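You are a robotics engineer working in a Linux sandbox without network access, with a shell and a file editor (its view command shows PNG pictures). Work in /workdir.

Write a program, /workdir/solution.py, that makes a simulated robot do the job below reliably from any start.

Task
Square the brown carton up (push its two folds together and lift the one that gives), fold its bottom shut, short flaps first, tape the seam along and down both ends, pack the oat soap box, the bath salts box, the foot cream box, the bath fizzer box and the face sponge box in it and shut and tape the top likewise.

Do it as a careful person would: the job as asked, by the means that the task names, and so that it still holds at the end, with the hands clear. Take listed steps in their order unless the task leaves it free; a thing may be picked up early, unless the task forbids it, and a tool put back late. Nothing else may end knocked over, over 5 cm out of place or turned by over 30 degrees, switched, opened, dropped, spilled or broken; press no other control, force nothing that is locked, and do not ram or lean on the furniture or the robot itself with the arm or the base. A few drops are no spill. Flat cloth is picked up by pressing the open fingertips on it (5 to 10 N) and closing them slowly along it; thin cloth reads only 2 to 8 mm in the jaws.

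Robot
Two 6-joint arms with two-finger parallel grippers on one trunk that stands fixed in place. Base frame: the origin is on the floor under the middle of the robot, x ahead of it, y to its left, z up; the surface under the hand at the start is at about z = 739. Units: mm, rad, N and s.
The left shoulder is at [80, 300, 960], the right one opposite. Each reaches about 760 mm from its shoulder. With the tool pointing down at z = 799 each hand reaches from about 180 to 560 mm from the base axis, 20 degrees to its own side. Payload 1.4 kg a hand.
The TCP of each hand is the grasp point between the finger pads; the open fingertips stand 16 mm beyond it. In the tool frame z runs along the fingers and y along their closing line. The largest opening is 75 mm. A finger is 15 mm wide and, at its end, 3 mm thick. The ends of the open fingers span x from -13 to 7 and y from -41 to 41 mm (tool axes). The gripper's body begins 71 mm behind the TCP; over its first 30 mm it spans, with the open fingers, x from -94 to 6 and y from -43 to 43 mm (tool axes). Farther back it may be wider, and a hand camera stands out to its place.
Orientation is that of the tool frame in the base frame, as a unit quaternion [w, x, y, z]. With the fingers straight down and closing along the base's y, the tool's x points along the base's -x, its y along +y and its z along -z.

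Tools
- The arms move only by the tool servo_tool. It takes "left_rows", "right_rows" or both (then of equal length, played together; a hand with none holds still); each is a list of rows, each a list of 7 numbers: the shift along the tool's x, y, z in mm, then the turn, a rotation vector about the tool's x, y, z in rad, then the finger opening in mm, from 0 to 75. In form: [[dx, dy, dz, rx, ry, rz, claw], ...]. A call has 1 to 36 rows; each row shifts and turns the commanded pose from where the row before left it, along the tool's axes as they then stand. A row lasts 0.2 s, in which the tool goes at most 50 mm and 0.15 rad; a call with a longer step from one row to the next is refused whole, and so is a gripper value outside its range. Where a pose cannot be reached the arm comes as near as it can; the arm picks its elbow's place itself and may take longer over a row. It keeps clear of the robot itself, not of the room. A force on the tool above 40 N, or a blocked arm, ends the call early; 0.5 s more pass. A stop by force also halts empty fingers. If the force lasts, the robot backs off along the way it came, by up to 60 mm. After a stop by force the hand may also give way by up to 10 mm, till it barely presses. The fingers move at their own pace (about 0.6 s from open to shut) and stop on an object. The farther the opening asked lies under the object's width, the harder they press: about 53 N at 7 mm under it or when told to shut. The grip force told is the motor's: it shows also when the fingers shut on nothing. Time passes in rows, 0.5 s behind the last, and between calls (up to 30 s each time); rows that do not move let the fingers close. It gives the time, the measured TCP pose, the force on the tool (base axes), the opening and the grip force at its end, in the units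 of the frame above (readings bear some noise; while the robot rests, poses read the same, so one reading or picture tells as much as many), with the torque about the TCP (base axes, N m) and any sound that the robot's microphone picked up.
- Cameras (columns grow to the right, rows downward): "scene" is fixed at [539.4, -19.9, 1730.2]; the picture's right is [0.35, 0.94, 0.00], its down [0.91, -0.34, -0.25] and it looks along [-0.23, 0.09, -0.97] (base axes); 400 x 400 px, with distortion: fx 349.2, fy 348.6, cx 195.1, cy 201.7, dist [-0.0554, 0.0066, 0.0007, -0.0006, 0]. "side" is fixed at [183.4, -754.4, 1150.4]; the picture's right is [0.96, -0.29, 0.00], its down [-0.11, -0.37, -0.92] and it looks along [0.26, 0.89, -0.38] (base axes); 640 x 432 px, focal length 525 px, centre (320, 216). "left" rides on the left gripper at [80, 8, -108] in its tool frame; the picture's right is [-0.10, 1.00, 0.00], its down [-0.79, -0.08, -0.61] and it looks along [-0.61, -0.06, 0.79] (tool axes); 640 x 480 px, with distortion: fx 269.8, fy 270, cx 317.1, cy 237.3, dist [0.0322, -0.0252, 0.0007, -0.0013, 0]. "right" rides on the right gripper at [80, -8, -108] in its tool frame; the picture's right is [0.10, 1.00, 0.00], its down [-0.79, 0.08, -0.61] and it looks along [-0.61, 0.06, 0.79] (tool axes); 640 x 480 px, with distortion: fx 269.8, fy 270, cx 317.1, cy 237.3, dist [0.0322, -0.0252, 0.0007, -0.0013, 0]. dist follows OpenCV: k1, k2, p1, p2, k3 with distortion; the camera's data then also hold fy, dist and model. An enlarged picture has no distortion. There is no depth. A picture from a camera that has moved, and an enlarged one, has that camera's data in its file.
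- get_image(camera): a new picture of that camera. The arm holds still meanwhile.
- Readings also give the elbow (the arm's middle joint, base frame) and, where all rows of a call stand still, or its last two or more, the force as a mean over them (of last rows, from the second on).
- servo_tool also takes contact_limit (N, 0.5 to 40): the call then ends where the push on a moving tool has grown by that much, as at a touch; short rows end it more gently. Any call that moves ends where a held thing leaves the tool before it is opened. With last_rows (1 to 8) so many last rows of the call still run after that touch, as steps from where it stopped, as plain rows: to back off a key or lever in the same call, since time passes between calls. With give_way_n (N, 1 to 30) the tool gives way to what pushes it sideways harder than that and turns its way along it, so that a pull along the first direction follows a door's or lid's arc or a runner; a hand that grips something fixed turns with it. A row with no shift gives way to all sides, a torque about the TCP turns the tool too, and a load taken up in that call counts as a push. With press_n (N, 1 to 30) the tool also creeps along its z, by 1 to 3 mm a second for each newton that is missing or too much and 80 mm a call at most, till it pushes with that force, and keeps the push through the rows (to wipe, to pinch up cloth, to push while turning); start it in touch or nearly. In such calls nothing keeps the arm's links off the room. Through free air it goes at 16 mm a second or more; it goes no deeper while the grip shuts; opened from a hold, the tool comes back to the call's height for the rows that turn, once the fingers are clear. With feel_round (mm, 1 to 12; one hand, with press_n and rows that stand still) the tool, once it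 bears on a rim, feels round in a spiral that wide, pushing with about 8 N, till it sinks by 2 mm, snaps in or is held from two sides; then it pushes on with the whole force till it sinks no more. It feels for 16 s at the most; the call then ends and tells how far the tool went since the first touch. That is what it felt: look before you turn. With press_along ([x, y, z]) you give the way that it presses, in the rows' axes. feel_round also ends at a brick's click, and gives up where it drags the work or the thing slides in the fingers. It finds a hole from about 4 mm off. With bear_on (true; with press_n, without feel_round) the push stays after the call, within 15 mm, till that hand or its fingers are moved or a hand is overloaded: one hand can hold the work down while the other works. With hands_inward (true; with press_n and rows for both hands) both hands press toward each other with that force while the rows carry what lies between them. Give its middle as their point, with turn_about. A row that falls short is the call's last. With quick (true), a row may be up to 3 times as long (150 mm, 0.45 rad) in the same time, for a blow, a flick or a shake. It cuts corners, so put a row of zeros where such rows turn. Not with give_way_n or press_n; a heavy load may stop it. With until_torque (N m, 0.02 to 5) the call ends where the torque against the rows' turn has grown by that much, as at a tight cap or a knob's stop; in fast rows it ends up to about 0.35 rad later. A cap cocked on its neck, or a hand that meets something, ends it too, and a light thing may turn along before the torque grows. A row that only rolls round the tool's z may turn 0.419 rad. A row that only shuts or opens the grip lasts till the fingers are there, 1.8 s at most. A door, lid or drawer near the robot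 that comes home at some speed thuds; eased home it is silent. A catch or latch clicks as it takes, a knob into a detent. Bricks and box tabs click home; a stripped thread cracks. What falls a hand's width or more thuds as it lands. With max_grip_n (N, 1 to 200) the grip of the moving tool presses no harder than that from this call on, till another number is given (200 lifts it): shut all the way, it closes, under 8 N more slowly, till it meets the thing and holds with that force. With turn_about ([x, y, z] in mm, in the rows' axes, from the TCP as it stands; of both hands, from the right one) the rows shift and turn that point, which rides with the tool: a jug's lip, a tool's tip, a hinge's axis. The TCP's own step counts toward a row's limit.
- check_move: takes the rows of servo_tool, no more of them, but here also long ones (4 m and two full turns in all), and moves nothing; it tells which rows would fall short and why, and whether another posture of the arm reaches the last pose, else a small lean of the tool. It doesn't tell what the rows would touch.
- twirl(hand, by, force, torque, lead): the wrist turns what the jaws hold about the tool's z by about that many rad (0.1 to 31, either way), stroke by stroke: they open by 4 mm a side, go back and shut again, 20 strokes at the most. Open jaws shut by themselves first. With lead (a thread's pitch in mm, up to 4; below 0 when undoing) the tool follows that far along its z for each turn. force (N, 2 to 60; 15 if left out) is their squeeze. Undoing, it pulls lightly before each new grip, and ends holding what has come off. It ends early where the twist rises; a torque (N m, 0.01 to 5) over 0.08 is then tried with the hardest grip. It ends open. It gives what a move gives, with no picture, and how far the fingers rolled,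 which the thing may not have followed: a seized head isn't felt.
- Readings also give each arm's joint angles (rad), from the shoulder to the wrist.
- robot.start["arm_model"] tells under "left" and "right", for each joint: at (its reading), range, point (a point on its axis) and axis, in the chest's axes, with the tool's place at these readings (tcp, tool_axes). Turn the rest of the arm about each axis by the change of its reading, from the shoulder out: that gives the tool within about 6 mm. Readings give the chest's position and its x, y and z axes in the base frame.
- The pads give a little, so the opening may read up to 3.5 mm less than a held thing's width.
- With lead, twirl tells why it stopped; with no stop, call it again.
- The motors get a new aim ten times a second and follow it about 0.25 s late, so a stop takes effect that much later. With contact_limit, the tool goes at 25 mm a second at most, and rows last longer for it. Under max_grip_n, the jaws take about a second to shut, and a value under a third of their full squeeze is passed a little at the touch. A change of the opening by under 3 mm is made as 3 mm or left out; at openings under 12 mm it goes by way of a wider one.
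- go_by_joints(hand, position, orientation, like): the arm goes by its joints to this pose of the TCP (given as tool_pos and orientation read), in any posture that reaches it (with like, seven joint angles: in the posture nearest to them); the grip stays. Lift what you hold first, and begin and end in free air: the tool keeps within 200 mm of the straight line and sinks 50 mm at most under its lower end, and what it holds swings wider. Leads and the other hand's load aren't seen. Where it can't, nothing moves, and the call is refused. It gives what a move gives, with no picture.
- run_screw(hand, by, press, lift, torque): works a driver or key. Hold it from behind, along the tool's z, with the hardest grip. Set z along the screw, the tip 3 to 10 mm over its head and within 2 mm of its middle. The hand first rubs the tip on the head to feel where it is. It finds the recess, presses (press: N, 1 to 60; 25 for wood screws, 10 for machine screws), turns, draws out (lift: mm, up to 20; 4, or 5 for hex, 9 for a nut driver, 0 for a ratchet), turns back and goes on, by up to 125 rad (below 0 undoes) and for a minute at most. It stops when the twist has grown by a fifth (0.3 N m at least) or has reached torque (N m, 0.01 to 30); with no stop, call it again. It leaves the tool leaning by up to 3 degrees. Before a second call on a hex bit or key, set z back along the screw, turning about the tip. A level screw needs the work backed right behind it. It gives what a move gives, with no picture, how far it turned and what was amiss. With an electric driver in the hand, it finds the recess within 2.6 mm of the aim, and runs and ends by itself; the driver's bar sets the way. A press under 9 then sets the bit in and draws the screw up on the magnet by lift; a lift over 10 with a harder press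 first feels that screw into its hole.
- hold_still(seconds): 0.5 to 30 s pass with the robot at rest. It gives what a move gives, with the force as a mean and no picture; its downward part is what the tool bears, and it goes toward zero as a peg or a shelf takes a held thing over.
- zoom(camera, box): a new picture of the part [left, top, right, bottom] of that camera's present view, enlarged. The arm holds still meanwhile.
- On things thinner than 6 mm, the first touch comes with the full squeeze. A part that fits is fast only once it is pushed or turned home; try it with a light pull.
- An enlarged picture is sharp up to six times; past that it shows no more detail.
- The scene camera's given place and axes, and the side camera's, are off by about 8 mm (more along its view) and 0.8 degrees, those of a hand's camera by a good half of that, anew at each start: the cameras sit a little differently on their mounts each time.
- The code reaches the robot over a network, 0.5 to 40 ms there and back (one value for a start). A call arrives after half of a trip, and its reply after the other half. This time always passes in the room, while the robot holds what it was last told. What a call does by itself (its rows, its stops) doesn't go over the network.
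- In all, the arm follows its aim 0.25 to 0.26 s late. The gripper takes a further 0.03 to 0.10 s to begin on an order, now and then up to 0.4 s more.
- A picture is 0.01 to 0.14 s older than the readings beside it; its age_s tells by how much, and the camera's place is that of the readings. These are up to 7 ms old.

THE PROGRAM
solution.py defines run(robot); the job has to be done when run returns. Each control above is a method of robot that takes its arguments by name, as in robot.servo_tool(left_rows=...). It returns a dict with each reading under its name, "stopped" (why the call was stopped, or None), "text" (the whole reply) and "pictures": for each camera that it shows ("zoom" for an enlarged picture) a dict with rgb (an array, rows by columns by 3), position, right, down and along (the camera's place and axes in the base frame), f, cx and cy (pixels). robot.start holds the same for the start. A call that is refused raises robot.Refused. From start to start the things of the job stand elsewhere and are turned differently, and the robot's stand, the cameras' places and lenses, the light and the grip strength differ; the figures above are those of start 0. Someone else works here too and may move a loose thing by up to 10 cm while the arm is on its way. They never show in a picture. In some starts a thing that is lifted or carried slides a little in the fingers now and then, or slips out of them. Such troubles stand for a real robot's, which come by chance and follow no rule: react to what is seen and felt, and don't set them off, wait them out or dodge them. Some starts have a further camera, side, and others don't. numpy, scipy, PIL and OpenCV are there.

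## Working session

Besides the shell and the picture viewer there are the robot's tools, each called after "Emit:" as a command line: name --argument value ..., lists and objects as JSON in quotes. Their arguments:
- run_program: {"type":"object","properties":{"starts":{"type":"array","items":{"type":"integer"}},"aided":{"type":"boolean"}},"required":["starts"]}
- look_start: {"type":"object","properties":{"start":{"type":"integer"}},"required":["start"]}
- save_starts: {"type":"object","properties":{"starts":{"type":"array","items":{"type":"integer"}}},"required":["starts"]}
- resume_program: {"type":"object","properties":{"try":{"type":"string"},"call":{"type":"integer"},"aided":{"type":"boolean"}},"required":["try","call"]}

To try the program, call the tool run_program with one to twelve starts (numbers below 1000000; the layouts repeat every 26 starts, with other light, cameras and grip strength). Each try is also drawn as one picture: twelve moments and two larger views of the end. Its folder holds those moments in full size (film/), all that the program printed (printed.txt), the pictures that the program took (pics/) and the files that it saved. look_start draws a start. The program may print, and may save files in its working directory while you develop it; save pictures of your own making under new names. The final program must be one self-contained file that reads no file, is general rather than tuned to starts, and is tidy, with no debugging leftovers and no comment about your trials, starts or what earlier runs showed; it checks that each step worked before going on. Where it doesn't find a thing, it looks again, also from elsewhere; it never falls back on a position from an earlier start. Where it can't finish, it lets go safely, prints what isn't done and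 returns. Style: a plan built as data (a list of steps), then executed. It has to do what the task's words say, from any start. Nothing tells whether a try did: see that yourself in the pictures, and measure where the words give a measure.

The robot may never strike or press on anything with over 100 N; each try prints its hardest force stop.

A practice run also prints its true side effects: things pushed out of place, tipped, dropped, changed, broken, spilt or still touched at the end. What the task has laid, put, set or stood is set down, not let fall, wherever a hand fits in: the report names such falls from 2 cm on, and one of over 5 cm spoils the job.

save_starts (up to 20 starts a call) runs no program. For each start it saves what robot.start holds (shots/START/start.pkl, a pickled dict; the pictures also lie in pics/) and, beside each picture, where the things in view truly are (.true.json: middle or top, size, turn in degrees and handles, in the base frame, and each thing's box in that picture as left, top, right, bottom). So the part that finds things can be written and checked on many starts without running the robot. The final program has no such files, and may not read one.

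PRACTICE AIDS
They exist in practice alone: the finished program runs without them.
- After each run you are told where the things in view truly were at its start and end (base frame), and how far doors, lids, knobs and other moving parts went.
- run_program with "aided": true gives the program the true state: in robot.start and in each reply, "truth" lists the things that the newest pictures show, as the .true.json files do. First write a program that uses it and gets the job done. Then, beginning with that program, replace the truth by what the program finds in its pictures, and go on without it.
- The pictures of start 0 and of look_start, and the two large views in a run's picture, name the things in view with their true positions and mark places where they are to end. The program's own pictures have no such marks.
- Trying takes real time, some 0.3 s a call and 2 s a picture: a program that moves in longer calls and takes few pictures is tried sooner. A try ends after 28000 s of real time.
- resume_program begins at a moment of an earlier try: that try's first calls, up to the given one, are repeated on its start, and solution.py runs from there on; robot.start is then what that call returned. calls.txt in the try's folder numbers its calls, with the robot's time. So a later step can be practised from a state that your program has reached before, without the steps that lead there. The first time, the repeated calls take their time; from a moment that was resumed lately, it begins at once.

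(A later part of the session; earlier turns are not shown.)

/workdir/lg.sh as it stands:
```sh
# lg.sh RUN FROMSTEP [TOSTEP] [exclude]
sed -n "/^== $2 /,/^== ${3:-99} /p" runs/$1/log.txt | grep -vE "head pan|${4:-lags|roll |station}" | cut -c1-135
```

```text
truly, parts that move: brown carton front bottom flap turns from 90 (shut) to 0 (open) degrees: 0 at the start, 0 to 90.3 on the way, 90 at the end; brown carton left bottom flap turns from 90 (shut) to 0 (open) degrees: 0 at the start, 0 to 143.3 on the way, 89.7 at the end; brown carton back bottom flap turns from 90 (shut) to 0 (open) degrees: 0 at the start, -3.2 to 90.3 on the way, 90 at the end; brown carton left wall turns from 90 (shut) to 0 (open) degrees: 2 at the start, 2 to 135 on the way, 88.5 at the end; brown carton back wall turns from 90 (shut) to 0 (open) degrees: 178 at the start, 45 to 178 on the way, 91.5 at the end; brown carton right bottom flap turns from 90 (shut) to 0 (open) degrees: -0 at the start, -0 to 145.8 on the way, 89.7 at the end; brown carton right wall turns from 90 (shut) to 0 (open) degrees: 2 at the start, 2 to 135 on the way, 88.5 at the end; brown carton left top flap turns from 90 (shut) to 0 (open) degrees: 0 at the start, 0 to 143.5 on the way, 90 at the end
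last step 18

start 88: the program ran to its end; ended at 1809 s after 907 calls; force stops 0; side effects: none; picture: runs/108_start88/film.png
truly, at the start (base frame, mm): brown carton middle [402.0, 141.0, 747.0], turned -28.0 degrees; oat soap box middle [367.0, 489.0, 768.0], turned 147.0 degrees; brown carton inside top [381.0, 102.0, 824.0], turned -28.0 degrees; bath salts box middle [319.0, 413.0, 771.0], turned 152.0 degrees; foot cream box middle [259.0, 502.0, 768.0], turned 61.0 degrees; bath fizzer box middle [215.0, 583.0, 772.0], turned 55.0 degrees; face sponge box middle [170.0, 505.0, 767.0], turned 64.0 degrees; brown carton left bottom flap middle [331.0, 82.0, 754.0], turned to 0.0 degrees (shut 90.0, open 0.0); brown carton front bottom flap middle [360.0, 63.0, 747.0], turned to 0.0 degrees (shut 90.0, open 0.0); gift tray middle [271.0, 495.0, 752.0], turned 59.0 degrees; brown carton left wall middle [371.0, 158.0, 754.0], turned to 2.0 degrees (shut 90.0, open 0.0); brown carton left top flap middle [410.0, 233.0, 754.0], turned to 0.0 degrees (shut 90.0, open 0.0); brown carton back bottom flap middle [493.0, -8.0, 756.0], turned to 0.0 degrees (shut 90.0, open 0.0); brown carton front top flap middle [443.0, 220.0, 747.0], turned to 0.0 degrees (shut 90.0, open 0.0); brown carton right bottom flap middle [525.0, -21.0, 750.0], turned to -0.0 degrees (shut 90.0, open 0.0); brown carton back wall middle [534.0, 71.0, 756.0], turned to 178.0 degrees (shut 90.0, open 0.0)
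truly, at the end (base frame, mm): brown carton middle [503.0, -25.0, 798.0], turned 156.0 degrees; oat soap box middle [515.0, 2.0, 768.0], turned 156.0 degrees; brown carton inside top [534.0, 45.0, 753.0], turned 156.0 degrees; bath salts box middle [552.0, 87.0, 771.0], turned 156.0 degrees; foot cream box middle [535.0, 46.0, 768.0], turned -24.0 degrees; bath fizzer box middle [522.0, 20.0, 804.0], turned -22.0 degrees; face sponge box middle [548.0, 79.0, 805.0], turned -112.0 degrees; gift tray middle [271.0, 495.0, 752.0], turned 59.0 degrees; brown carton right wall middle [432.0, 90.0, 798.0], turned to 89.9 degrees (shut 90.0, open 0.0); brown carton right top flap middle [467.0, 75.0, 844.0], turned to 90.0 degrees (shut 90.0, open 0.0); brown carton back top flap middle [550.0, 80.0, 848.0], turned to 90.3 degrees (shut 90.0, open 0.0); brown carton right bottom flap middle [467.0, 75.0, 751.0], turned to 89.7 degrees (shut 90.0, open 0.0); brown carton front top flap middle [518.0, 10.0, 848.0], turned to 90.3 degrees (shut 90.0, open 0.0); brown carton back wall middle [565.0, 115.0, 798.0], turned to 90.1 degrees (shut 90.0, open 0.0)
truly, parts that move: brown carton left bottom flap turns from 90 (shut) to 0 (open) degrees: 0 at the start, -0.1 to 143.7 on the way, 89.7 at the end; brown carton front bottom flap turns from 90 (shut) to 0 (open) degrees: 0 at the start, 0 to 90.3 on the way, 90 at the end; brown carton left wall turns from 90 (shut) to 0 (open) degrees: 2 at the start, 2 to 135 on the way, 89.9 at the end; brown carton left top flap turns from 90 (shut) to 0 (open) degrees: 0 at the start, -1.8 to 144.7 on the way, 90 at the end; brown carton back bottom flap turns from 90 (shut) to 0 (open) degrees: 0 at the start, -3.7 to 90.4 on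 the way, 90 at the end; brown carton front top flap turns from 90 (shut) to 0 (open) degrees: 0 at the start, -2.6 to 90.3 on the way, 90.3 at the end; brown carton right bottom flap turns from 90 (shut) to 0 (open) degrees: -0 at the start, -0 to 145.8 on the way, 89.7 at the end; brown carton back wall turns from 90 (shut) to 0 (open) degrees: 178 at the start, 45 to 178 on the way, 90.1 at the end
[11] the gap between the boxes is too narrow
last step 18

start 95: the program ran to its end; ended at 1096 s after 493 calls; force stops 0; side effects: none; picture: runs/108_start95/film.png
truly, at the start (base frame, mm): brown carton middle [542.0, 200.0, 748.0], turned -56.0 degrees; oat soap box middle [462.0, 483.0, 769.0], turned -150.0 degrees; brown carton inside top [506.0, 175.0, 824.0], turned -56.0 degrees; bath salts box middle [507.0, 405.0, 772.0], turned -145.0 degrees; foot cream box middle [401.0, 393.0, 769.0], turned 124.0 degrees; bath fizzer box middle [309.0, 390.0, 773.0], turned 118.0 degrees; face sponge box middle [358.0, 314.0, 768.0], turned 127.0 degrees; gift tray middle [413.0, 400.0, 752.0], turned 122.0 degrees; brown carton front bottom flap middle [469.0, 150.0, 748.0], turned to 0.0 degrees (shut 90.0, open 0.0); brown carton left bottom flap middle [453.0, 181.0, 754.0], turned to 0.0 degrees (shut 90.0, open 0.0); brown carton back bottom flap middle [554.0, 26.0, 757.0], turned to 0.0 degrees (shut 90.0, open 0.0); brown carton left wall middle [523.0, 229.0, 754.0], turned to 2.0 degrees (shut 90.0, open 0.0); brown carton right bottom flap middle [577.0, 0.0, 750.0], turned to -0.0 degrees (shut 90.0, open 0.0); brown carton left top flap middle [593.0, 277.0, 754.0], turned to 0.0 degrees (shut 90.0, open 0.0); brown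 carton back wall middle [627.0, 77.0, 757.0], turned to 178.0 degrees (shut 90.0, open 0.0); brown carton front top flap middle [616.0, 251.0, 748.0], turned to 0.0 degrees (shut 90.0, open 0.0)
truly, at the end (base frame, mm): brown carton middle [510.0, -15.0, 872.0], turned -25.0 degrees; oat soap box middle [462.0, 483.0, 769.0], turned -150.0 degrees; brown carton inside top [542.0, 55.0, 917.0], turned -25.0 degrees; bath salts box middle [505.0, 409.0, 772.0], turned -150.0 degrees; foot cream box middle [401.0, 393.0, 769.0], turned 124.0 degrees; bath fizzer box middle [309.0, 390.0, 773.0], turned 118.0 degrees; face sponge box middle [357.0, 317.0, 768.0], turned 126.0 degrees; red tape gun middle [670.0, -180.0, 788.0], turned 57.0 degrees; tape tray middle [783.0, -105.0, 752.0], turned -66.0 degrees; brown carton right wall middle [644.0, 8.0, 872.0], turned to 89.6 degrees (shut 90.0, open 0.0); brown carton right top flap middle [644.0, 8.0, 787.0], turned to -0.1 degrees (shut 90.0, open 0.0); brown carton front top flap middle [510.0, -14.0, 783.0], turned to 1.4 degrees (shut 90.0, open 0.0); brown carton right bottom flap middle [610.0, 24.0, 921.0], turned to 86.9 degrees (shut 90.0, open 0.0); brown carton front bottom flap middle [522.0, 10.0, 949.0], turned to 46.2 degrees (shut 90.0, open 0.0); brown carton left wall middle [441.0, 102.0, 872.0], turned to 89.6 degrees (shut 90.0, open 0.0); brown carton left bottom flap middle [476.0, 86.0, 921.0], turned to 87.2 degrees (shut 90.0, open 0.0)
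truly, parts that move: brown carton front bottom flap turns from 90 (shut) to 0 (open) degrees: 0 at the start, 0 to 90.3 on the way, 46.2 at the end; brown carton left bottom flap turns from 90 (shut) to 0 (open) degrees: 0 at the start, -0.2 to 144 on the way, 87.2 at the end; brown carton back bottom flap turns from 90 (shut) to 0 (open) degrees: 0 at the start, -1.7 to 90.3 on the way, 46.8 at the end; brown carton left wall turns from 90 (shut) to 0 (open) degrees: 2 at the start, 2 to 102.7 on the way, 89.6 at the end; brown carton right bottom flap turns from 90 (shut) to 0 (open) degrees: -0 at the start, -0 to 142.9 on the way, 86.9 at the end; brown carton left top flap turns from 90 (shut) to 0 (open) degrees: 0 at the start, 0 to 1.4 on the way, 1.3 at the end; brown carton back wall turns from 90 (shut) to 0 (open) degrees: 178 at the start, 45 to 178 on the way, 90.4 at the end; brown carton front top flap turns from 90 (shut) to 0 (open) degrees: 0 at the start, 0 to 1.4 on the way, 1.4 at the end
[6] the tape gun has been moved out of the hand's reach
[6] the tape gun has been moved out of the hand's reach
[6] the tape gun has been moved out of the hand's reach
[6] the tape gun has been moved out of the hand's reach
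[6] the tape gun has been moved out of the hand's reach
[6] STOPPED
last step 6

start 97: the program ran to its end; ended at 1345 s after 746 calls; force stops 0; side effects: none; picture: runs/108_start97/film.png
truly, at the start (base frame, mm): brown carton middle [419.0, 148.0, 736.0], turned -47.0 degrees; oat soap box middle [163.0, 467.0, 757.0], turned -53.0 degrees; brown carton inside top [387.0, 118.0, 812.0], turned -47.0 degrees; bath salts box middle [235.0, 521.0, 760.0], turned -48.0 degrees; foot cream box middle [260.0, 417.0, 757.0], turned -139.0 degrees; bath fizzer box middle [274.0, 326.0, 761.0], turned -145.0 degrees; face sponge box middle [343.0, 384.0, 756.0], turned -136.0 degrees; gift tray middle [251.0, 428.0, 740.0], turned -141.0 degrees; brown carton left bottom flap middle [333.0, 116.0, 742.0], turned to 0.0 degrees (shut 90.0, open 0.0); brown carton front bottom flap middle [354.0, 88.0, 736.0], turned to 0.0 degrees (shut 90.0, open 0.0); brown carton back bottom flap middle [457.0, -22.0, 745.0], turned to 0.0 degrees (shut 90.0, open 0.0); brown carton left wall middle [395.0, 174.0, 742.0], turned to 2.0 degrees (shut 90.0, open 0.0); brown carton left top flap middle [458.0, 232.0, 742.0], turned to 0.0 degrees (shut 90.0, open 0.0); brown carton right bottom flap middle [483.0, -45.0, 738.0], turned to -0.0 degrees (shut 90.0, open 0.0); brown carton back wall middle [522.0, 39.0, 745.0], turned to 178.0 degrees (shut 90.0, open 0.0); brown carton front top flap middle [484.0, 209.0, 736.0], turned to 0.0 degrees (shut 90.0, open 0.0)
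truly, at the end (base frame, mm): brown carton middle [548.0, 161.0, 786.0], turned -79.0 degrees; oat soap box middle [424.0, 138.0, 757.0], turned 101.0 degrees; brown carton inside top [473.0, 146.0, 742.0], turned -79.0 degrees; bath salts box middle [521.0, 158.0, 760.0], turned -79.0 degrees; foot cream box middle [194.0, 460.0, 757.0], turned -140.0 degrees; bath fizzer box middle [274.0, 326.0, 761.0], turned -145.0 degrees; face sponge box middle [343.0, 384.0, 756.0], turned -136.0 degrees; gift tray middle [251.0, 428.0, 740.0], turned -141.0 degrees; brown carton left top flap middle [451.0, 256.0, 871.0], turned to 0.1 degrees (shut 90.0, open 0.0); brown carton left wall middle [451.0, 256.0, 786.0], turned to 89.8 degrees (shut 90.0, open 0.0); brown carton back top flap middle [397.0, 131.0, 875.0], turned to 0.1 degrees (shut 90.0, open 0.0); brown carton left bottom flap middle [459.0, 219.0, 739.0], turned to 89.9 degrees (shut 90.0, open 0.0); brown carton back wall middle [397.0, 131.0, 786.0], turned to 90.2 degrees (shut 90.0, open 0.0); brown carton back bottom flap middle [435.0, 139.0, 736.0], turned to 90.2 degrees (shut 90.0, open 0.0); brown carton front top flap middle [548.0, 161.0, 875.0], turned to 0.5 degrees (shut 90.0, open 0.0); brown carton front bottom flap middle [511.0, 154.0, 736.0], turned to 90.2 degrees (shut 90.0, open 0.0)
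truly, parts that move: brown carton left bottom flap turns from 90 (shut) to 0 (open) degrees: 0 at the start, 0 to 143.4 on the way, 89.9 at the end; brown carton front bottom flap turns from 90 (shut) to 0 (open) degrees: 0 at the start, -0.2 to 90.4 on the way, 90.2 at the end; brown carton back bottom flap turns from 90 (shut) to 0 (open) degrees: 0 at the start, -4.7 to 90.3 on the way, 90.2 at the end; brown carton left wall turns from 90 (shut) to 0 (open) degrees: 2 at the start, 2 to 135 on the way, 89.8 at the end; brown carton left top flap turns from 90 (shut) to 0 (open) degrees: 0 at the start, 0 to 0.1 on the way, 0.1 at the end; brown carton right bottom flap turns from 90 (shut) to 0 (open) degrees: -0 at the start, -0 to 146.4 on the way, 89.9 at the end; brown carton back wall turns from 90 (shut) to 0 (open) degrees: 178 at the start, 45 to 178 on the way, 90.2 at the end; brown carton front top flap turns from 90 (shut) to 0 (open) degrees: 0 at the start, -1.7 to 2.5 on the way, 0.5 at the end
[1] the carton has fallen flat again
[5] a flap has not been creased
[11] the gap between the boxes is too narrow
[12] the foot cream box has been moved out of the hand's reach
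[12] the foot cream box has been moved out of the hand's reach
[12] the foot cream box has been moved out of the hand's reach
[12] the foot cream box has been moved out of the hand's reach
[12] the foot cream box has been moved out of the hand's reach
[12] STOPPED
last step 12

start 101: the program ran to its end; ended at 1309 s after 263 calls; force stops 0; side effects: none; picture: runs/108_start101/film.png
truly, at the start (base frame, mm): brown carton middle [461.0, 232.0, 745.0], turned -47.0 degrees; oat soap box middle [254.0, 366.0, 766.0], turned 23.0 degrees; brown carton inside top [429.0, 202.0, 821.0], turned -47.0 degrees; bath salts box middle [217.0, 448.0, 769.0], turned 28.0 degrees; foot cream box middle [324.0, 449.0, 766.0], turned -63.0 degrees; bath fizzer box middle [416.0, 441.0, 770.0], turned -69.0 degrees; face sponge box middle [376.0, 522.0, 765.0], turned -60.0 degrees; gift tray middle [311.0, 443.0, 749.0], turned -65.0 degrees; brown carton left bottom flap middle [375.0, 200.0, 751.0], turned to 0.0 degrees (shut 90.0, open 0.0); brown carton left wall middle [437.0, 258.0, 751.0], turned to 2.0 degrees (shut 90.0, open 0.0); brown carton front bottom flap middle [397.0, 172.0, 745.0], turned to 0.0 degrees (shut 90.0, open 0.0); brown carton left top flap middle [499.0, 316.0, 751.0], turned to 0.0 degrees (shut 90.0, open 0.0); brown carton back bottom flap middle [499.0, 62.0, 754.0], turned to 0.0 degrees (shut 90.0, open 0.0); brown carton front top flap middle [526.0, 293.0, 745.0], turned to 0.0 degrees (shut 90.0, open 0.0); brown carton right bottom flap middle [526.0, 40.0, 747.0], turned to -0.0 degrees (shut 90.0, open 0.0); brown carton back wall middle [564.0, 123.0, 754.0], turned to 178.0 degrees (shut 90.0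, open 0.0)
truly, at the end (base frame, mm): oat soap box middle [254.0, 366.0, 766.0], turned 23.0 degrees; brown carton inside top [461.0, -264.0, 81.0], turned -28.0 degrees; bath salts box middle [217.0, 448.0, 769.0], turned 28.0 degrees; foot cream box middle [324.0, 449.0, 766.0], turned -63.0 degrees; bath fizzer box middle [416.0, 441.0, 770.0], turned -69.0 degrees; face sponge box middle [376.0, 522.0, 765.0], turned -60.0 degrees; gift tray middle [311.0, 443.0, 749.0], turned -65.0 degrees; tape tray middle [718.0, -97.0, 749.0], turned -62.0 degrees; red tape gun middle [718.0, -98.0, 779.0], turned 30.0 degrees
truly, parts that move: brown carton left bottom flap turns from 90 (shut) to 0 (open) degrees: 0 at the start, 0 to 1.5 on the way, 1.2 at the end; brown carton left wall turns from 90 (shut) to 0 (open) degrees: 2 at the start, 2 to 93.4 on the way, 50.7 at the end; brown carton front bottom flap turns from 90 (shut) to 0 (open) degrees: 0 at the start, -2.9 to 1.3 on the way, 0.2 at the end; brown carton left top flap turns from 90 (shut) to 0 (open) degrees: 0 at the start, 0 to 0 on the way, 0 at the end; brown carton back bottom flap turns from 90 (shut) to 0 (open) degrees: 0 at the start, -12 to 1 on the way, -1.7 at the end; brown carton front top flap turns from 90 (shut) to 0 (open) degrees: 0 at the start, 0 to 4 on the way, 1.3 at the end; brown carton right bottom flap turns from 90 (shut) to 0 (open) degrees: -0 at the start, -9.3 to -0 on the way, -3.4 at the end; brown carton back wall turns from 90 (shut) to 0 (open) degrees: 178 at the start, 86.6 to 178 on the way, 137 at the end
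/workdir/dev/lib.py:117: RuntimeWarning: Mean of empty slice.
  P=np.array(P);Q=np.array(Q); R=Rot.align_vectors(np.r_[Q-Q.mean(0),np.array(U)*100],np.r_[P-P.mean(0),np.array(V)*100])[0].as_matrix()
  ret = ret.dtype.type(ret / rcount)
[1] the carton is not to be seen
[1] the carton is not to be seen
[1] the carton is not to be seen
[1] the carton is not to be seen
[1] the carton is not to be seen
[1] STOPPED
last step 1

start 84: the program ran to its end; ended at 1134 s after 611 calls; force stops 0; side effects: none; picture: runs/108_start84/film.png
truly, at the start (base frame, mm): oat soap box middle [443.0, 56.0, 762.0], turned -26.0 degrees; brown carton inside top [324.0, -132.0, 818.0], turned -129.0 degrees; bath salts box middle [481.0, 138.0, 765.0], turned -21.0 degrees; foot cream box middle [552.0, 58.0, 762.0], turned -112.0 degrees; bath fizzer box middle [607.0, -17.0, 766.0], turned -118.0 degrees; face sponge box middle [641.0, 67.0, 761.0], turned -109.0 degrees; brown carton back top flap middle [332.0, -333.0, 750.0], turned to 0.0 degrees (shut 90.0, open 0.0); brown carton front top flap middle [427.0, -217.0, 741.0], turned to 0.0 degrees (shut 90.0, open 0.0); brown carton left top flap middle [447.0, -187.0, 748.0], turned to 0.0 degrees (shut 90.0, open 0.0); brown carton back wall middle [264.0, -277.0, 750.0], turned to 178.0 degrees (shut 90.0, open 0.0); brown carton right top flap middle [307.0, -358.0, 744.0], turned to -0.0 degrees (shut 90.0, open 0.0); brown carton left wall middle [381.0, -133.0, 748.0], turned to 2.0 degrees (shut 90.0, open 0.0); brown carton right wall middle [241.0, -304.0, 744.0], turned to 2.0 degrees (shut 90.0, open 0.0); brown carton back bottom flap middle [195.0, -220.0, 750.0], turned to 0.0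 degrees (shut 90.0, open 0.0); brown carton front bottom flap middle [290.0, -104.0, 741.0], turned to 0.0 degrees (shut 90.0, open 0.0); brown carton left bottom flap middle [315.0, -80.0, 748.0], turned to 0.0 degrees (shut 90.0, open 0.0)
truly, at the end (base frame, mm): brown carton middle [448.0, -150.0, 792.0], turned -117.0 degrees; oat soap box middle [361.0, -108.0, 762.0], turned 63.0 degrees; brown carton inside top [380.0, -114.0, 747.0], turned -117.0 degrees; bath salts box middle [416.0, -135.0, 765.0], turned -116.0 degrees; foot cream box middle [552.0, 58.0, 762.0], turned -112.0 degrees; bath fizzer box middle [611.0, -10.0, 766.0], turned -110.0 degrees; face sponge box middle [641.0, 67.0, 761.0], turned -109.0 degrees; brown carton right top flap middle [329.0, -214.0, 877.0], turned to 0.0 degrees (shut 90.0, open 0.0); brown carton left top flap middle [431.0, -16.0, 877.0], turned to 1.2 degrees (shut 90.0, open 0.0); brown carton back top flap middle [311.0, -80.0, 881.0], turned to -0.6 degrees (shut 90.0, open 0.0); brown carton right wall middle [328.0, -214.0, 792.0], turned to 89.5 degrees (shut 90.0, open 0.0); brown carton left wall middle [431.0, -15.0, 792.0], turned to 89.5 degrees (shut 90.0, open 0.0); brown carton front top flap middle [448.0, -150.0, 881.0], turned to 0.1 degrees (shut 90.0, open 0.0); brown carton back wall middle [311.0, -80.0, 792.0], turned to 90.5 degrees (shut 90.0, open 0.0); brown carton right bottom flap middle [346.0, -180.0, 745.0], turned to 89.8 degrees (shut 90.0, open 0.0); brown carton left bottom flap middle [414.0, -49.0, 745.0], turned to 89.8 degrees (shut 90.0, open 0.0)
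truly, parts that move: brown carton back top flap turns from 90 (shut) to 0 (open) degrees: 0 at the start, -0.6 to 2.8 on the way, -0.6 at the end; brown carton front top flap turns from 90 (shut) to 0 (open) degrees: 0 at the start, -1.7 to 1.7 on the way, 0.1 at the end; brown carton left top flap turns from 90 (shut) to 0 (open) degrees: 0 at the start, 0 to 1.4 on the way, 1.2 at the end; brown carton back wall turns from 90 (shut) to 0 (open) degrees: 178 at the start, 45 to 178 on the way, 90.5 at the end; brown carton right top flap turns from 90 (shut) to 0 (open) degrees: -0 at the start, -0 to -0 on the way, 0 at the end; brown carton left wall turns from 90 (shut) to 0 (open) degrees: 2 at the start, 2 to 135 on the way, 89.5 at the end; brown carton right wall turns from 90 (shut) to 0 (open) degrees: 2 at the start, 2 to 135 on the way, 89.5 at the end; brown carton back bottom flap turns from 90 (shut) to 0 (open) degrees: 0 at the start, -2.5 to 90.3 on the way, 90.1 at the end
[11] the gap between the boxes is too narrow
[11] the gap between the boxes is too narrow
[11] the arms have no room for the gap in the carton
[11] the arms have no room for the gap in the carton
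[11] the arms have no room for the gap in the carton
[11] STOPPED
last step 11

start 87: the program ran to its end; ended at 1278 s after 508 calls; force stops 0; side effects: none; picture: runs/108_start87/film.png
truly, at the start (base frame, mm): oat soap box middle [556.0, 3.0, 768.0], turned 43.0 degrees; brown carton inside top [468.0, -195.0, 824.0], turned -116.0 degrees; bath salts box middle [493.0, 68.0, 771.0], turned 48.0 degrees; foot cream box middle [593.0, 105.0, 768.0], turned -43.0 degrees; bath fizzer box middle [682.0, 129.0, 772.0], turned -49.0 degrees; face sponge box middle [617.0, 191.0, 767.0], turned -40.0 degrees; brown carton back bottom flap middle [363.0, -311.0, 756.0], turned to 0.0 degrees (shut 90.0, open 0.0); brown carton front bottom flap middle [428.0, -176.0, 747.0], turned to 0.0 degrees (shut 90.0, open 0.0); brown carton left bottom flap middle [447.0, -146.0, 753.0], turned to 0.0 degrees (shut 90.0, open 0.0); brown carton right bottom flap middle [351.0, -344.0, 749.0], turned to -0.0 degrees (shut 90.0, open 0.0); brown carton back wall middle [443.0, -349.0, 756.0], turned to 178.0 degrees (shut 90.0, open 0.0); brown carton left wall middle [524.0, -183.0, 753.0], turned to 2.0 degrees (shut 90.0, open 0.0); brown carton right wall middle [428.0, -381.0, 749.0], turned to 2.0 degrees (shut 90.0, open 0.0); gift tray middle [583.0, 95.0, 752.0], turned -45.0 degrees; brown carton back top flap middle [523.0, -388.0, 756.0], turned to 0.0 degrees (shut 90.0, open 0.0); brown carton front top flap middle [588.0, -253.0, 747.0], turned to 0.0 degrees (shut 90.0, open 0.0)
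truly, at the end (base frame, mm): brown carton middle [569.0, -183.0, 872.0], turned -94.0 degrees; oat soap box middle [560.0, 9.0, 768.0], turned 45.0 degrees; brown carton inside top [645.0, -188.0, 916.0], turned -94.0 degrees; bath salts box middle [493.0, 68.0, 771.0], turned 48.0 degrees; foot cream box middle [593.0, 105.0, 768.0], turned -43.0 degrees; bath fizzer box middle [682.0, 130.0, 772.0], turned -49.0 degrees; face sponge box middle [617.0, 192.0, 767.0], turned -40.0 degrees; brown carton left bottom flap middle [650.0, -115.0, 918.0], turned to 89.9 degrees (shut 90.0, open 0.0); brown carton left wall middle [653.0, -76.0, 872.0], turned to 89.9 degrees (shut 90.0, open 0.0); brown carton front bottom flap middle [607.0, -185.0, 922.0], turned to 90.2 degrees (shut 90.0, open 0.0); gift tray middle [584.0, 95.0, 752.0], turned -45.0 degrees; brown carton left top flap middle [653.0, -76.0, 787.0], turned to -0.1 degrees (shut 90.0, open 0.0); brown carton front top flap middle [569.0, -183.0, 783.0], turned to 0.9 degrees (shut 90.0, open 0.0); brown carton back bottom flap middle [684.0, -191.0, 922.0], turned to 90.2 degrees (shut 90.0, open 0.0); brown carton right bottom flap middle [640.0, -262.0, 918.0], turned to 89.9 degrees (shut 90.0, open 0.0); brown carton back wall middle [722.0, -193.0, 872.0], turned to 90.1 degrees (shut 90.0, open 0.0)
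truly, parts that move: brown carton back bottom flap turns from 90 (shut) to 0 (open) degrees: 0 at the start, -2.2 to 90.3 on the way, 90.2 at the end; brown carton front bottom flap turns from 90 (shut) to 0 (open) degrees: 0 at the start, -0.2 to 90.3 on the way, 90.2 at the end; brown carton left bottom flap turns from 90 (shut) to 0 (open) degrees: 0 at the start, -0.4 to 142.8 on the way, 89.9 at the end; brown carton right bottom flap turns from 90 (shut) to 0 (open) degrees: -0 at the start, -0 to 142.5 on the way, 89.9 at the end; brown carton back wall turns from 90 (shut) to 0 (open) degrees: 178 at the start, 45 to 178 on the way, 90.1 at the end; brown carton left wall turns from 90 (shut) to 0 (open) degrees: 2 at the start, 2 to 135 on the way, 89.9 at the end; brown carton right wall turns from 90 (shut) to 0 (open) degrees: 2 at the start, 2 to 135 on the way, 89.9 at the end; brown carton back top flap turns from 90 (shut) to 0 (open) degrees: 0 at the start, -0.3 to 2 on the way, 1 at the end
[7] the arms have no room for turning the carton over
[7] the arms have no room for turning the carton over
[7] the arms have no room for turning the carton over
[7] the arms have no room for turning the carton over
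[7] the arms have no room for turning the carton over
[7] STOPPED
last step 7

start 79: the program ran to its end; ended at 1870 s after 1068 calls; force stops 0; side effects: none; picture: runs/108_start79/film.png
truly, at the start (base frame, mm): oat soap box middle [653.0, 165.0, 758.0], turned 71.0 degrees; brown carton inside top [456.0, -48.0, 813.0], turned -114.0 degrees; bath salts box middle [568.0, 193.0, 761.0], turned 76.0 degrees; foot cream box middle [640.0, 273.0, 758.0], turned -15.0 degrees; bath fizzer box middle [707.0, 336.0, 762.0], turned -21.0 degrees; face sponge box middle [621.0, 360.0, 757.0], turned -12.0 degrees; brown carton back bottom flap middle [354.0, -167.0, 746.0], turned to 0.0 degrees (shut 90.0, open 0.0); brown carton front bottom flap middle [415.0, -30.0, 736.0], turned to 0.0 degrees (shut 90.0, open 0.0); brown carton left bottom flap middle [433.0, 0.0, 743.0], turned to 0.0 degrees (shut 90.0, open 0.0); brown carton right bottom flap middle [343.0, -201.0, 739.0], turned to -0.0 degrees (shut 90.0, open 0.0); brown carton back wall middle [435.0, -203.0, 746.0], turned to 178.0 degrees (shut 90.0, open 0.0); brown carton left wall middle [511.0, -35.0, 743.0], turned to 2.0 degrees (shut 90.0, open 0.0); brown carton right wall middle [421.0, -236.0, 739.0], turned to 2.0 degrees (shut 90.0, open 0.0); brown carton back top flap middle [516.0, -240.0, 746.0], turned to 0.0 degrees (shut 90.0, open 0.0); brown carton front top flap middle [577.0, -103.0, 736.0], turned to 0.0 degrees (shut 90.0, open 0.0); brown carton left top flap middle [588.0, -70.0, 743.0], turned to 0.0 degrees (shut 90.0, open 0.0)
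truly, at the end (base frame, mm): brown carton middle [562.0, -67.0, 787.0], turned -48.0 degrees; oat soap box middle [467.0, -149.0, 758.0], turned -48.0 degrees; brown carton inside top [505.0, -118.0, 742.0], turned -48.0 degrees; bath salts box middle [540.0, -82.0, 761.0], turned -48.0 degrees; foot cream box middle [504.0, -118.0, 758.0], turned -47.0 degrees; bath fizzer box middle [478.0, -146.0, 794.0], turned -48.0 degrees; face sponge box middle [533.0, -92.0, 795.0], turned 133.0 degrees; brown carton back top flap middle [477.0, -144.0, 838.0], turned to 90.2 degrees (shut 90.0, open 0.0); brown carton back wall middle [448.0, -170.0, 787.0], turned to 90.1 degrees (shut 90.0, open 0.0); red tape gun middle [385.0, -456.0, 771.0], turned -13.0 degrees; brown carton left top flap middle [456.0, -64.0, 834.0], turned to 90.0 degrees (shut 90.0, open 0.0); tape tray middle [401.0, -458.0, 741.0], turned -105.0 degrees; brown carton right top flap middle [555.0, -173.0, 834.0], turned to 90.0 degrees (shut 90.0, open 0.0); brown carton left wall middle [430.0, -35.0, 787.0], turned to 89.9 degrees (shut 90.0, open 0.0); brown carton front top flap middle [534.0, -92.0, 838.0], turned to 90.3 degrees (shut 90.0, open 0.0); brown carton back bottom flap middle [477.0, -144.0, 736.0], turned to 90.0 degrees (shut 90.0, open 0.0)
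truly, parts that move: brown carton back bottom flap turns from 90 (shut) to 0 (open) degrees: 0 at the start, -3.9 to 90.3 on the way, 90 at the end; brown carton front bottom flap turns from 90 (shut) to 0 (open) degrees: 0 at the start, 0 to 90.3 on the way, 90 at the end; brown carton left bottom flap turns from 90 (shut) to 0 (open) degrees: 0 at the start, 0 to 142.9 on the way, 89.7 at the end; brown carton right bottom flap turns from 90 (shut) to 0 (open) degrees: -0 at the start, -0.5 to 145.8 on the way, 89.7 at the end; brown carton back wall turns from 90 (shut) to 0 (open) degrees: 178 at the start, 45 to 178 on the way, 90.1 at the end; brown carton left wall turns from 90 (shut) to 0 (open) degrees: 2 at the start, 2 to 135 on the way, 89.9 at the end; brown carton right wall turns from 90 (shut) to 0 (open) degrees: 2 at the start, 2 to 135 on the way, 89.9 at the end; brown carton back top flap turns from 90 (shut) to 0 (open) degrees: 0 at the start, -1.4 to 90.3 on the way, 90.2 at the end
[11] the gap between the boxes is too narrow
[17] the tape does not stick
last step 18

start 83: the program ran to its end; ended at 1538 s after 747 calls; force stops 0; side effects: none; picture: runs/108_start83/film.png
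truly, at the start (base frame, mm): oat soap box middle [619.0, 340.0, 759.0], turned 129.0 degrees; brown carton inside top [428.0, 60.0, 814.0], turned -86.0 degrees; bath salts box middle [550.0, 282.0, 762.0], turned 134.0 degrees; foot cream box middle [520.0, 385.0, 759.0], turned 43.0 degrees; bath fizzer box middle [502.0, 476.0, 763.0], turned 37.0 degrees; face sponge box middle [436.0, 415.0, 758.0], turned 46.0 degrees; brown carton front bottom flap middle [383.0, 56.0, 737.0], turned to 0.0 degrees (shut 90.0, open 0.0); brown carton left bottom flap middle [385.0, 92.0, 744.0], turned to 0.0 degrees (shut 90.0, open 0.0); brown carton back bottom flap middle [394.0, -93.0, 747.0], turned to 0.0 degrees (shut 90.0, open 0.0); brown carton right bottom flap middle [401.0, -128.0, 740.0], turned to -0.0 degrees (shut 90.0, open 0.0); brown carton left wall middle [469.0, 98.0, 744.0], turned to 2.0 degrees (shut 90.0, open 0.0); brown carton back wall middle [483.0, -87.0, 747.0], turned to 178.0 degrees (shut 90.0, open 0.0); brown carton right wall middle [486.0, -122.0, 740.0], turned to 2.0 degrees (shut 90.0, open 0.0); gift tray middle [529.0, 374.0, 742.0], turned 41.0 degrees; brown carton left top flap middle [554.0, 104.0, 744.0], turned to 0.0 degrees (shut 90.0, open 0.0); brown carton front top flap middle [561.0, 69.0, 737.0], turned to 0.0 degrees (shut 90.0, open 0.0)
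truly, at the end (base frame, mm): brown carton middle [479.0, 78.0, 862.0], turned -101.0 degrees; oat soap box middle [619.0, 340.0, 759.0], turned 129.0 degrees; brown carton inside top [555.0, 64.0, 907.0], turned -101.0 degrees; bath salts box middle [411.0, 259.0, 755.0], turned 37.0 degrees; foot cream box middle [520.0, 385.0, 759.0], turned 43.0 degrees; bath fizzer box middle [502.0, 476.0, 763.0], turned 37.0 degrees; face sponge box middle [436.0, 415.0, 758.0], turned 46.0 degrees; brown carton left wall middle [576.0, 173.0, 862.0], turned to 89.5 degrees (shut 90.0, open 0.0); gift tray middle [529.0, 374.0, 742.0], turned 41.0 degrees; brown carton left top flap middle [576.0, 172.0, 777.0], turned to 1.5 degrees (shut 90.0, open 0.0); brown carton front top flap middle [480.0, 78.0, 773.0], turned to 0.2 degrees (shut 90.0, open 0.0); brown carton left bottom flap middle [568.0, 136.0, 909.0], turned to 89.9 degrees (shut 90.0, open 0.0); brown carton front bottom flap middle [517.0, 71.0, 913.0], turned to 90.2 degrees (shut 90.0, open 0.0); brown carton back bottom flap middle [593.0, 56.0, 913.0], turned to 90.2 degrees (shut 90.0, open 0.0); brown carton back wall middle [630.0, 48.0, 862.0], turned to 90.5 degrees (shut 90.0, open 0.0); brown carton right bottom flap middle [541.0, -9.0, 909.0], turned to 89.9 degrees (shut 90.0, open 0.0)
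truly, parts that move: brown carton front bottom flap turns from 90 (shut) to 0 (open) degrees: 0 at the start, -0.5 to 90.3 on the way, 90.2 at the end; brown carton left bottom flap turns from 90 (shut) to 0 (open) degrees: 0 at the start, -0.8 to 143.3 on the way, 89.9 at the end; brown carton back bottom flap turns from 90 (shut) to 0 (open) degrees: 0 at the start, -4.9 to 90.3 on the way, 90.2 at the end; brown carton right bottom flap turns from 90 (shut) to 0 (open) degrees: -0 at the start, -0 to 146.1 on the way, 89.9 at the end; brown carton left wall turns from 90 (shut) to 0 (open) degrees: 2 at the start, 2 to 135 on the way, 89.5 at the end; brown carton back wall turns from 90 (shut) to 0 (open) degrees: 178 at the start, 45 to 178 on the way, 90.5 at the end; brown carton right wall turns from 90 (shut) to 0 (open) degrees: 2 at the start, 2 to 135 on the way, 89.5 at the end; brown carton left top flap turns from 90 (shut) to 0 (open) degrees: 0 at the start, 0 to 2.1 on the way, 1.5 at the end
[5] a flap has not been creased
[9] the arms have no room for packing the bath salts box
[9] the arms have no room for packing the bath salts box
[9] the arms have no room for packing the bath salts box
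[9] the arms have no room for packing the bath salts box
[9] the arms have no room for packing the bath salts box
[9] STOPPED
last step 9

start 92: the program ran to its end; ended at 1482 s after 756 calls; force stops 1, the hardest at 42 N; side effects: none; picture: runs/108_start92/film.png
truly, at the start (base frame, mm): brown carton middle [392.0, -91.0, 742.0], turned -93.0 degrees; oat soap box middle [350.0, 125.0, 763.0], turned 14.0 degrees; brown carton inside top [347.0, -88.0, 819.0], turned -93.0 degrees; bath salts box middle [326.0, 212.0, 766.0], turned 19.0 degrees; foot cream box middle [432.0, 196.0, 763.0], turned -72.0 degrees; bath fizzer box middle [522.0, 174.0, 767.0], turned -78.0 degrees; face sponge box middle [494.0, 260.0, 762.0], turned -69.0 degrees; brown carton front bottom flap middle [303.0, -86.0, 742.0], turned to 0.0 degrees (shut 90.0, open 0.0); brown carton left bottom flap middle [309.0, -51.0, 748.0], turned to 0.0 degrees (shut 90.0, open 0.0); brown carton left wall middle [394.0, -56.0, 748.0], turned to 2.0 degrees (shut 90.0, open 0.0); gift tray middle [419.0, 192.0, 747.0], turned -74.0 degrees; brown carton back bottom flap middle [295.0, -236.0, 751.0], turned to 0.0 degrees (shut 90.0, open 0.0); brown carton back wall middle [383.0, -241.0, 751.0], turned to 178.0 degrees (shut 90.0, open 0.0); brown carton right bottom flap middle [296.0, -271.0, 744.0], turned to -0.0 degrees (shut 90.0, open 0.0); brown carton left top flap middle [479.0, -61.0, 748.0], turned to 0.0 degrees (shut 90.0, open 0.0); brown carton front top flap middle [481.0, -96.0, 742.0], turned to 0.0 degrees (shut 90.0, open 0.0)
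truly, at the end (base frame, mm): brown carton middle [464.0, -115.0, 792.0], turned -122.0 degrees; oat soap box middle [354.0, -54.0, 762.0], turned 58.0 degrees; brown carton inside top [399.0, -74.0, 748.0], turned -122.0 degrees; bath salts box middle [436.0, -106.0, 766.0], turned 58.0 degrees; foot cream box middle [397.0, -79.0, 764.0], turned 61.0 degrees; bath fizzer box middle [522.0, 174.0, 767.0], turned -78.0 degrees; face sponge box middle [487.0, 260.0, 762.0], turned -66.0 degrees; gift tray middle [419.0, 192.0, 747.0], turned -74.0 degrees; brown carton right top flap middle [340.0, -170.0, 878.0], turned to 0.0 degrees (shut 90.0, open 0.0); brown carton left wall middle [459.0, 20.0, 793.0], turned to 89.6 degrees (shut 90.0, open 0.0); brown carton left top flap middle [459.0, 19.0, 878.0], turned to 1.3 degrees (shut 90.0, open 0.0); brown carton left bottom flap middle [439.0, -13.0, 746.0], turned to 89.9 degrees (shut 90.0, open 0.0); brown carton right wall middle [339.0, -169.0, 793.0], turned to 89.6 degrees (shut 90.0, open 0.0); brown carton back top flap middle [334.0, -34.0, 882.0], turned to 0.1 degrees (shut 90.0, open 0.0); brown carton back wall middle [334.0, -34.0, 793.0], turned to 90.4 degrees (shut 90.0, open 0.0); brown carton front top flap middle [464.0, -115.0, 881.0], turned to 1.4 degrees (shut 90.0, open 0.0)
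truly, parts that move: brown carton front bottom flap turns from 90 (shut) to 0 (open) degrees: 0 at the start, 0 to 90.3 on the way, 89.8 at the end; brown carton left bottom flap turns from 90 (shut) to 0 (open) degrees: 0 at the start, 0 to 141.4 on the way, 89.9 at the end; brown carton left wall turns from 90 (shut) to 0 (open) degrees: 2 at the start, 2 to 135 on the way, 89.6 at the end; brown carton back bottom flap turns from 90 (shut) to 0 (open) degrees: 0 at the start, -6.6 to 90.3 on the way, 90.2 at the end; brown carton back wall turns from 90 (shut) to 0 (open) degrees: 178 at the start, 45 to 178 on the way, 90.4 at the end; brown carton right bottom flap turns from 90 (shut) to 0 (open) degrees: -0 at the start, -0.2 to 144.3 on the way, 89.9 at the end; brown carton left top flap turns from 90 (shut) to 0 (open) degrees: 0 at the start, 0 to 1.4 on the way, 1.3 at the end; brown carton front top flap turns from 90 (shut) to 0 (open) degrees: 0 at the start, -1.7 to 2.5 on the way, 1.4 at the end
[1] stopped in row 13 (right hand): the force on the tool passed its limit
[13] the left hand has met something on its way
[13] the left hand has met something on its way
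[13] the left hand has met something on its way
[13] the left hand has met something on its way
[13] the left hand has met something on its way
[13] STOPPED
last step 13
```

```bash
cd /workdir && echo "--80"; sh lg.sh 108_start80 6 99 "lags|station" | head -70
```

```text
--80
== 6 tape the bottom seam (531 s, #219)
  steadying the carton 0.32 ([-0.3  0.7 -0.7] 98) 
  relay 0.24 (0.1 422,-665/-102 [ 0.5  0.  -0.9]) 
   saw tape gun 627,-591 az-15 | err 1,0,1 a-0.2
  grip  ([3. 2. 1.] 22 58.5) 
  load  (0 0 0 0) 
  load  (0 0 0 0) 
   saw tape gun 419,-676 az-102 | err -1,-7,5 a-0.2
   saw tape gun 420,-665 az-102 | err 1,3,5 a-0.8
   saw tape gun 419,-665 az-102 | err 1,3,5 a-0.8
  grip  ([ 2.  3. -3.] 21.8 58.5) 
  load  (1 -1.6 0 0.7) 
  holding the flaps 0.25 (35) 
#253 held L e[-7  5 -5] F[ 0  1 18] w49 R e[-8 -3  5] F[ 0  0 -5] w22 c[474 -80 859] az144 w-89 th89.5 kb90 fb90 lb90 rb90
  load  (0.2 -1.3 0 -0.2) 
  roll  (-116,2,-49 -116,2,-38R -116,-1,-23R -116,-1,-7R -128,-3,2 -133,0,-2) 
  load  (-0.4 -1.5 0 0.1) 
  >> stopped in row 3 (left hand): the force on the tool passed its limit at 40 N (the readings are from after the stop); the commanded
tape the bottom seam along and down both ends: stopped in row 3 (left hand): the force on the tool passed its limit at 40 N (the readin
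  tips [58.1  0.7  7.2] [-38.4 -35.3 209.9] [651, 532, 512, 503]
#276 L e[0 0 0] F[0 0 1] w50 R e[0 0 0] F[ 0  0 -2] w22 c[473 -80 859] az145 w-89 th89.5 kb90 fb90 lb90 rb90
  load  (0.7 -1.2 0 -0.1) 
   saw tape gun 432,-656 az-101 | err 1,4,5 a-0.3
   saw carton 473,-80 az145 sk0.5 f90,90,90,90 q64,52 | err 2,0,1 a0.0 sk0.5 f90,90,90,90
   saw tape gun 435,-665 az-100 | err -1,-3,5 a0.9
  steadying the carton 0.27 ([-0.3  0.4 -0.9] 98) 
   saw tape gun 431,-658 az-101 | err 1,2,5 a-0.5
   saw tape gun 431,-658 az-101 | err 1,2,5 a-0.6
tape the bottom seam along and down both ends: the right hand has met something on its way
  tips [ 395.1 -172.8  107.4] [-271.1  293.9 -108.7] [651, 525, 228]
#313 L e[1 4 6] F[1 0 1] w75 R e[26  0 16] F[ 0 -1  0] w60 c[472 -79 859] az144 w-89 th89.5 fb90 rb90 ft2
   saw carton 473,-80 az145 sk0.8 f90,90,90,90 q64 | err 2,0,1 a0.1 sk0.5 f90,90,90,90
   saw tape gun 434,-665 az-100 | err -1,-4,5 a0.9
  steadying the carton 0.27 ([-0.3  0.4 -0.9] 98) 
   saw tape gun 432,-658 az-101 | err 1,2,5 a-0.4
   saw tape gun 431,-658 az-101 | err 1,2,5 a-0.4
tape the bottom seam along and down both ends: the right hand has met something on its way
  tips [ 393.4 -173.4  108.8] [-270.6  294.1 -108.7] [651, 525, 228]
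#338 L e[2 3 8] F[1 0 0] w75 R e[25  0 16] F[0 0 2] w60 c[472 -79 859] az144 w-89 th89.5 fb90 rb90 ft2
   saw carton 473,-79 az145 sk0.8 f90,90,90,90 q64 | err 1,0,1 a0.0 sk0.5 f90,90,90,90
   saw tape gun 435,-666 az-99 | err -1,-4,5 a1.1
  steadying the carton 0.26 ([-0.3  0.4 -0.9] 98) 
   saw tape gun 432,-658 az-101 | err 1,2,5 a-0.2
   saw tape gun 432,-658 az-101 | err 1,2,5 a-0.4
tape the bottom seam along and down both ends: the right hand has met something on its way
  tips [ 395.6 -173.   107. ] [-272.   291.8 -107.7] [651, 525, 228]
#363 L e[0 4 6] F[ 1 -1  1] w75 R e[27  1 17] F[0 0 0] w60 c[472 -79 859] az144 w-89 th89.5 fb90 rb90 ft2
   saw carton 473,-80 az144 sk0.9 f90,90,90,90 q64 | err 2,0,1 a-0.1 sk0.5 f90,90,90,90
   saw tape gun 435,-666 az-99 | err -2,-4,5 a1.4
  steadying the carton 0.27 ([-0.3  0.7 -0.7] 98) 
   saw tape gun 432,-658 az-101 | err 1,1,5 a-0.3
   saw tape gun 431,-658 az-101 | err 1,1,5 a-0.5
tape the bottom seam along and down both ends: the right hand has met something on its way
  tips [ 395.1 -171.6  108.2] [-272.2  293.6 -109.2] [651, 525, 228]
#388 L e[1 3 7] F[0 0 0] w75 R e[26  0 16] F[0 0 0] w60 c[472 -79 859] az144 w-89 th89.5 fb90 rb90 ft2
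STOPPED
```

```bash
cd /workdir && sed -n 268,314p runs/108_start80/calls.txt | cut -c1-230; ls runs/108_start80/pics | tail -12; ls runs/108_start80; cat dev/dbg.py | head -60
```

```text
268 600.8 s servo_tool
269 601.7 s servo_tool
270 602.8 s servo_tool
271 604.5 s servo_tool
272 606.0 s servo_tool
273 607.3 s servo_tool
274 608.6 s servo_tool
275 609.9 s servo_tool
276 611.1 s servo_tool
277 611.1 s zoom
278 611.2 s get_image
279 611.2 s zoom
280 611.2 s get_image
281 611.2 s get_image
282 614.4 s servo_tool
283 617.7 s servo_tool
284 619.3 s servo_tool
285 624.2 s servo_tool
286 624.2 s get_image
287 625.4 s servo_tool
288 626.5 s servo_tool
289 627.6 s servo_tool
290 629.5 s servo_tool
291 631.8 s servo_tool
292 632.9 s servo_tool
293 634.2 s servo_tool
294 634.2 s get_image
295 638.0 s servo_tool
296 641.2 s servo_tool
297 643.0 s servo_tool
298 644.9 s servo_tool
299 644.9 s zoom
300 644.9 s get_image
301 645.0 s get_image
302 651.1 s servo_tool
303 652.9 s servo_tool
304 654.5 s servo_tool
305 654.5 s zoom
306 654.6 s get_image
307 654.6 s get_image
308 658.9 s servo_tool
309 659.9 s hold_still
310 659.9 s get_image
311 661.1 s hold_still
312 661.1 s get_image
313 662.9 s servo_tool
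314 662.9 s zoom
422_right.json
422_right.png
424_zoom.json
424_zoom.png
425_scene.json
425_scene.png
426_zoom.json
426_zoom.png
427_left.json
427_left.png
428_right.json
428_right.png
calls.txt
film
film.png
log.txt
pics
printed.txt
solution.py
state3.pkl
views.pkl
import sys,os,glob,pickle,time,copy; sys.path[:0]=['/workdir/src','/workdir/dev','/workdir']
from c_vision import *
from lib import carton as _carton
np.set_printoptions(precision=1,suppress=True,linewidth=170)
DRY=bool(os.environ.get('DRY'))
import b_motion as _b
_new=_b.Load.__new__
_b.Load.__new__=lambda c,*a,**k:_new(c,*(a if len(a)!=4 else (('tape gun','handle')*(a[1]>3),Pose(),*a)),**k)
_b.Arm.push,_b.Arm.astray=ZERO,False
def records(f):
    out=[]
    with open(f,'rb') as h:
        while True:
            try: out.append(pickle.load(h))
            except (EOFError,pickle.UnpicklingError): return out
class Spy:
    """wraps the robot: keeps truth, reports odd texts, saves state for resuming"""
    def __init__(s,robot):
        s._r=robot; s.Refused=robot.Refused; s.T={}; s.keep=None; s.step=0; s.start=robot.start; s.n=0
        if 'left_tool_pos' not in s.start: s.start=robot.hold_still(seconds=.5)
        s._note(s.start); s.last=s.start
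    def __reduce__(s): return (int,())
    def _note(s,r):
        if r.get('truth'): s.T={**s.T,**{t['name'].replace('brown carton ',''):t for t in r['truth']}}
    @staticmethod
    def key(r): return (r['clock'],*r['left_tool_pos'],*r['right_tool_pos'])
    def saved(s):
        if DRY: return s._r.saved
        key=s.key(s.start)
        if key[0]<1: return None
        for f in ['/workdir/runs/%s/state3.pkl'%r for r in open('/workdir/resumes.txt').read().split()[::-1][:4]]:
            K=[(k,b) for k,b,T in records(f) if -.45<=key[0]-k[0]<35 and np.abs(np.array(k[1:])-key[1:]).max()<2.0]
            if K:
                s.step=min((abs(int(t)-key[0]),int(k)) for k,t in re.findall(r'== (\d+) .*\((\d+) s',open(f.replace('state3.pkl','log.txt')).read()))[1]
                return pickle.loads(K[-1][1])
        print('no saved state')
    def save(s,now=False):
        if now and s.keep and not DRY:
            with open('state3.pkl','ab') as f: pickle.dump((s.key(s.last),pickle.dumps(s.keep()),s.T),f)
    def __getattr__(s,n):
        f=getattr(s._r,n)
        def g(**k):
            s.n+=1
            r=f(**k)
            if 'left_tool_pos' in r: s.last=r
            if n=='servo_tool':
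                s.T={}
                for l in r['text'].split('\n'):
                    if l and not l.startswith(('left_','right_','clock','chest','heard: rip','head pan')) and 'joints allow' not in l and 'stops so far' not in l: print('  >>',l[:250])
            s._note(r); return r
        return g
def true_carton(T,end):
    """Carton from truth; end=-1: z toward the bottom end, +1: toward the top end"""
    from d_find import Carton
    c,R,th,o=_carton(T); z=R[:,1]*end; x=-R[:,0]; e='bottom' if end<0 else 'top'
    names=['left','front','right','back'] if end<0 else ['left','back','right','front']
    return Carton(Pose(c,axes(z,x)),tuple(T.get('%s %s flap'%(n,e),{}).get('now',np.nan) for n in names),90*(end>0),(th-90)*end)
def st(rig,n='',hands=SIDE):
    if DRY: return
    T=rig.robot.T; o=[n]
```

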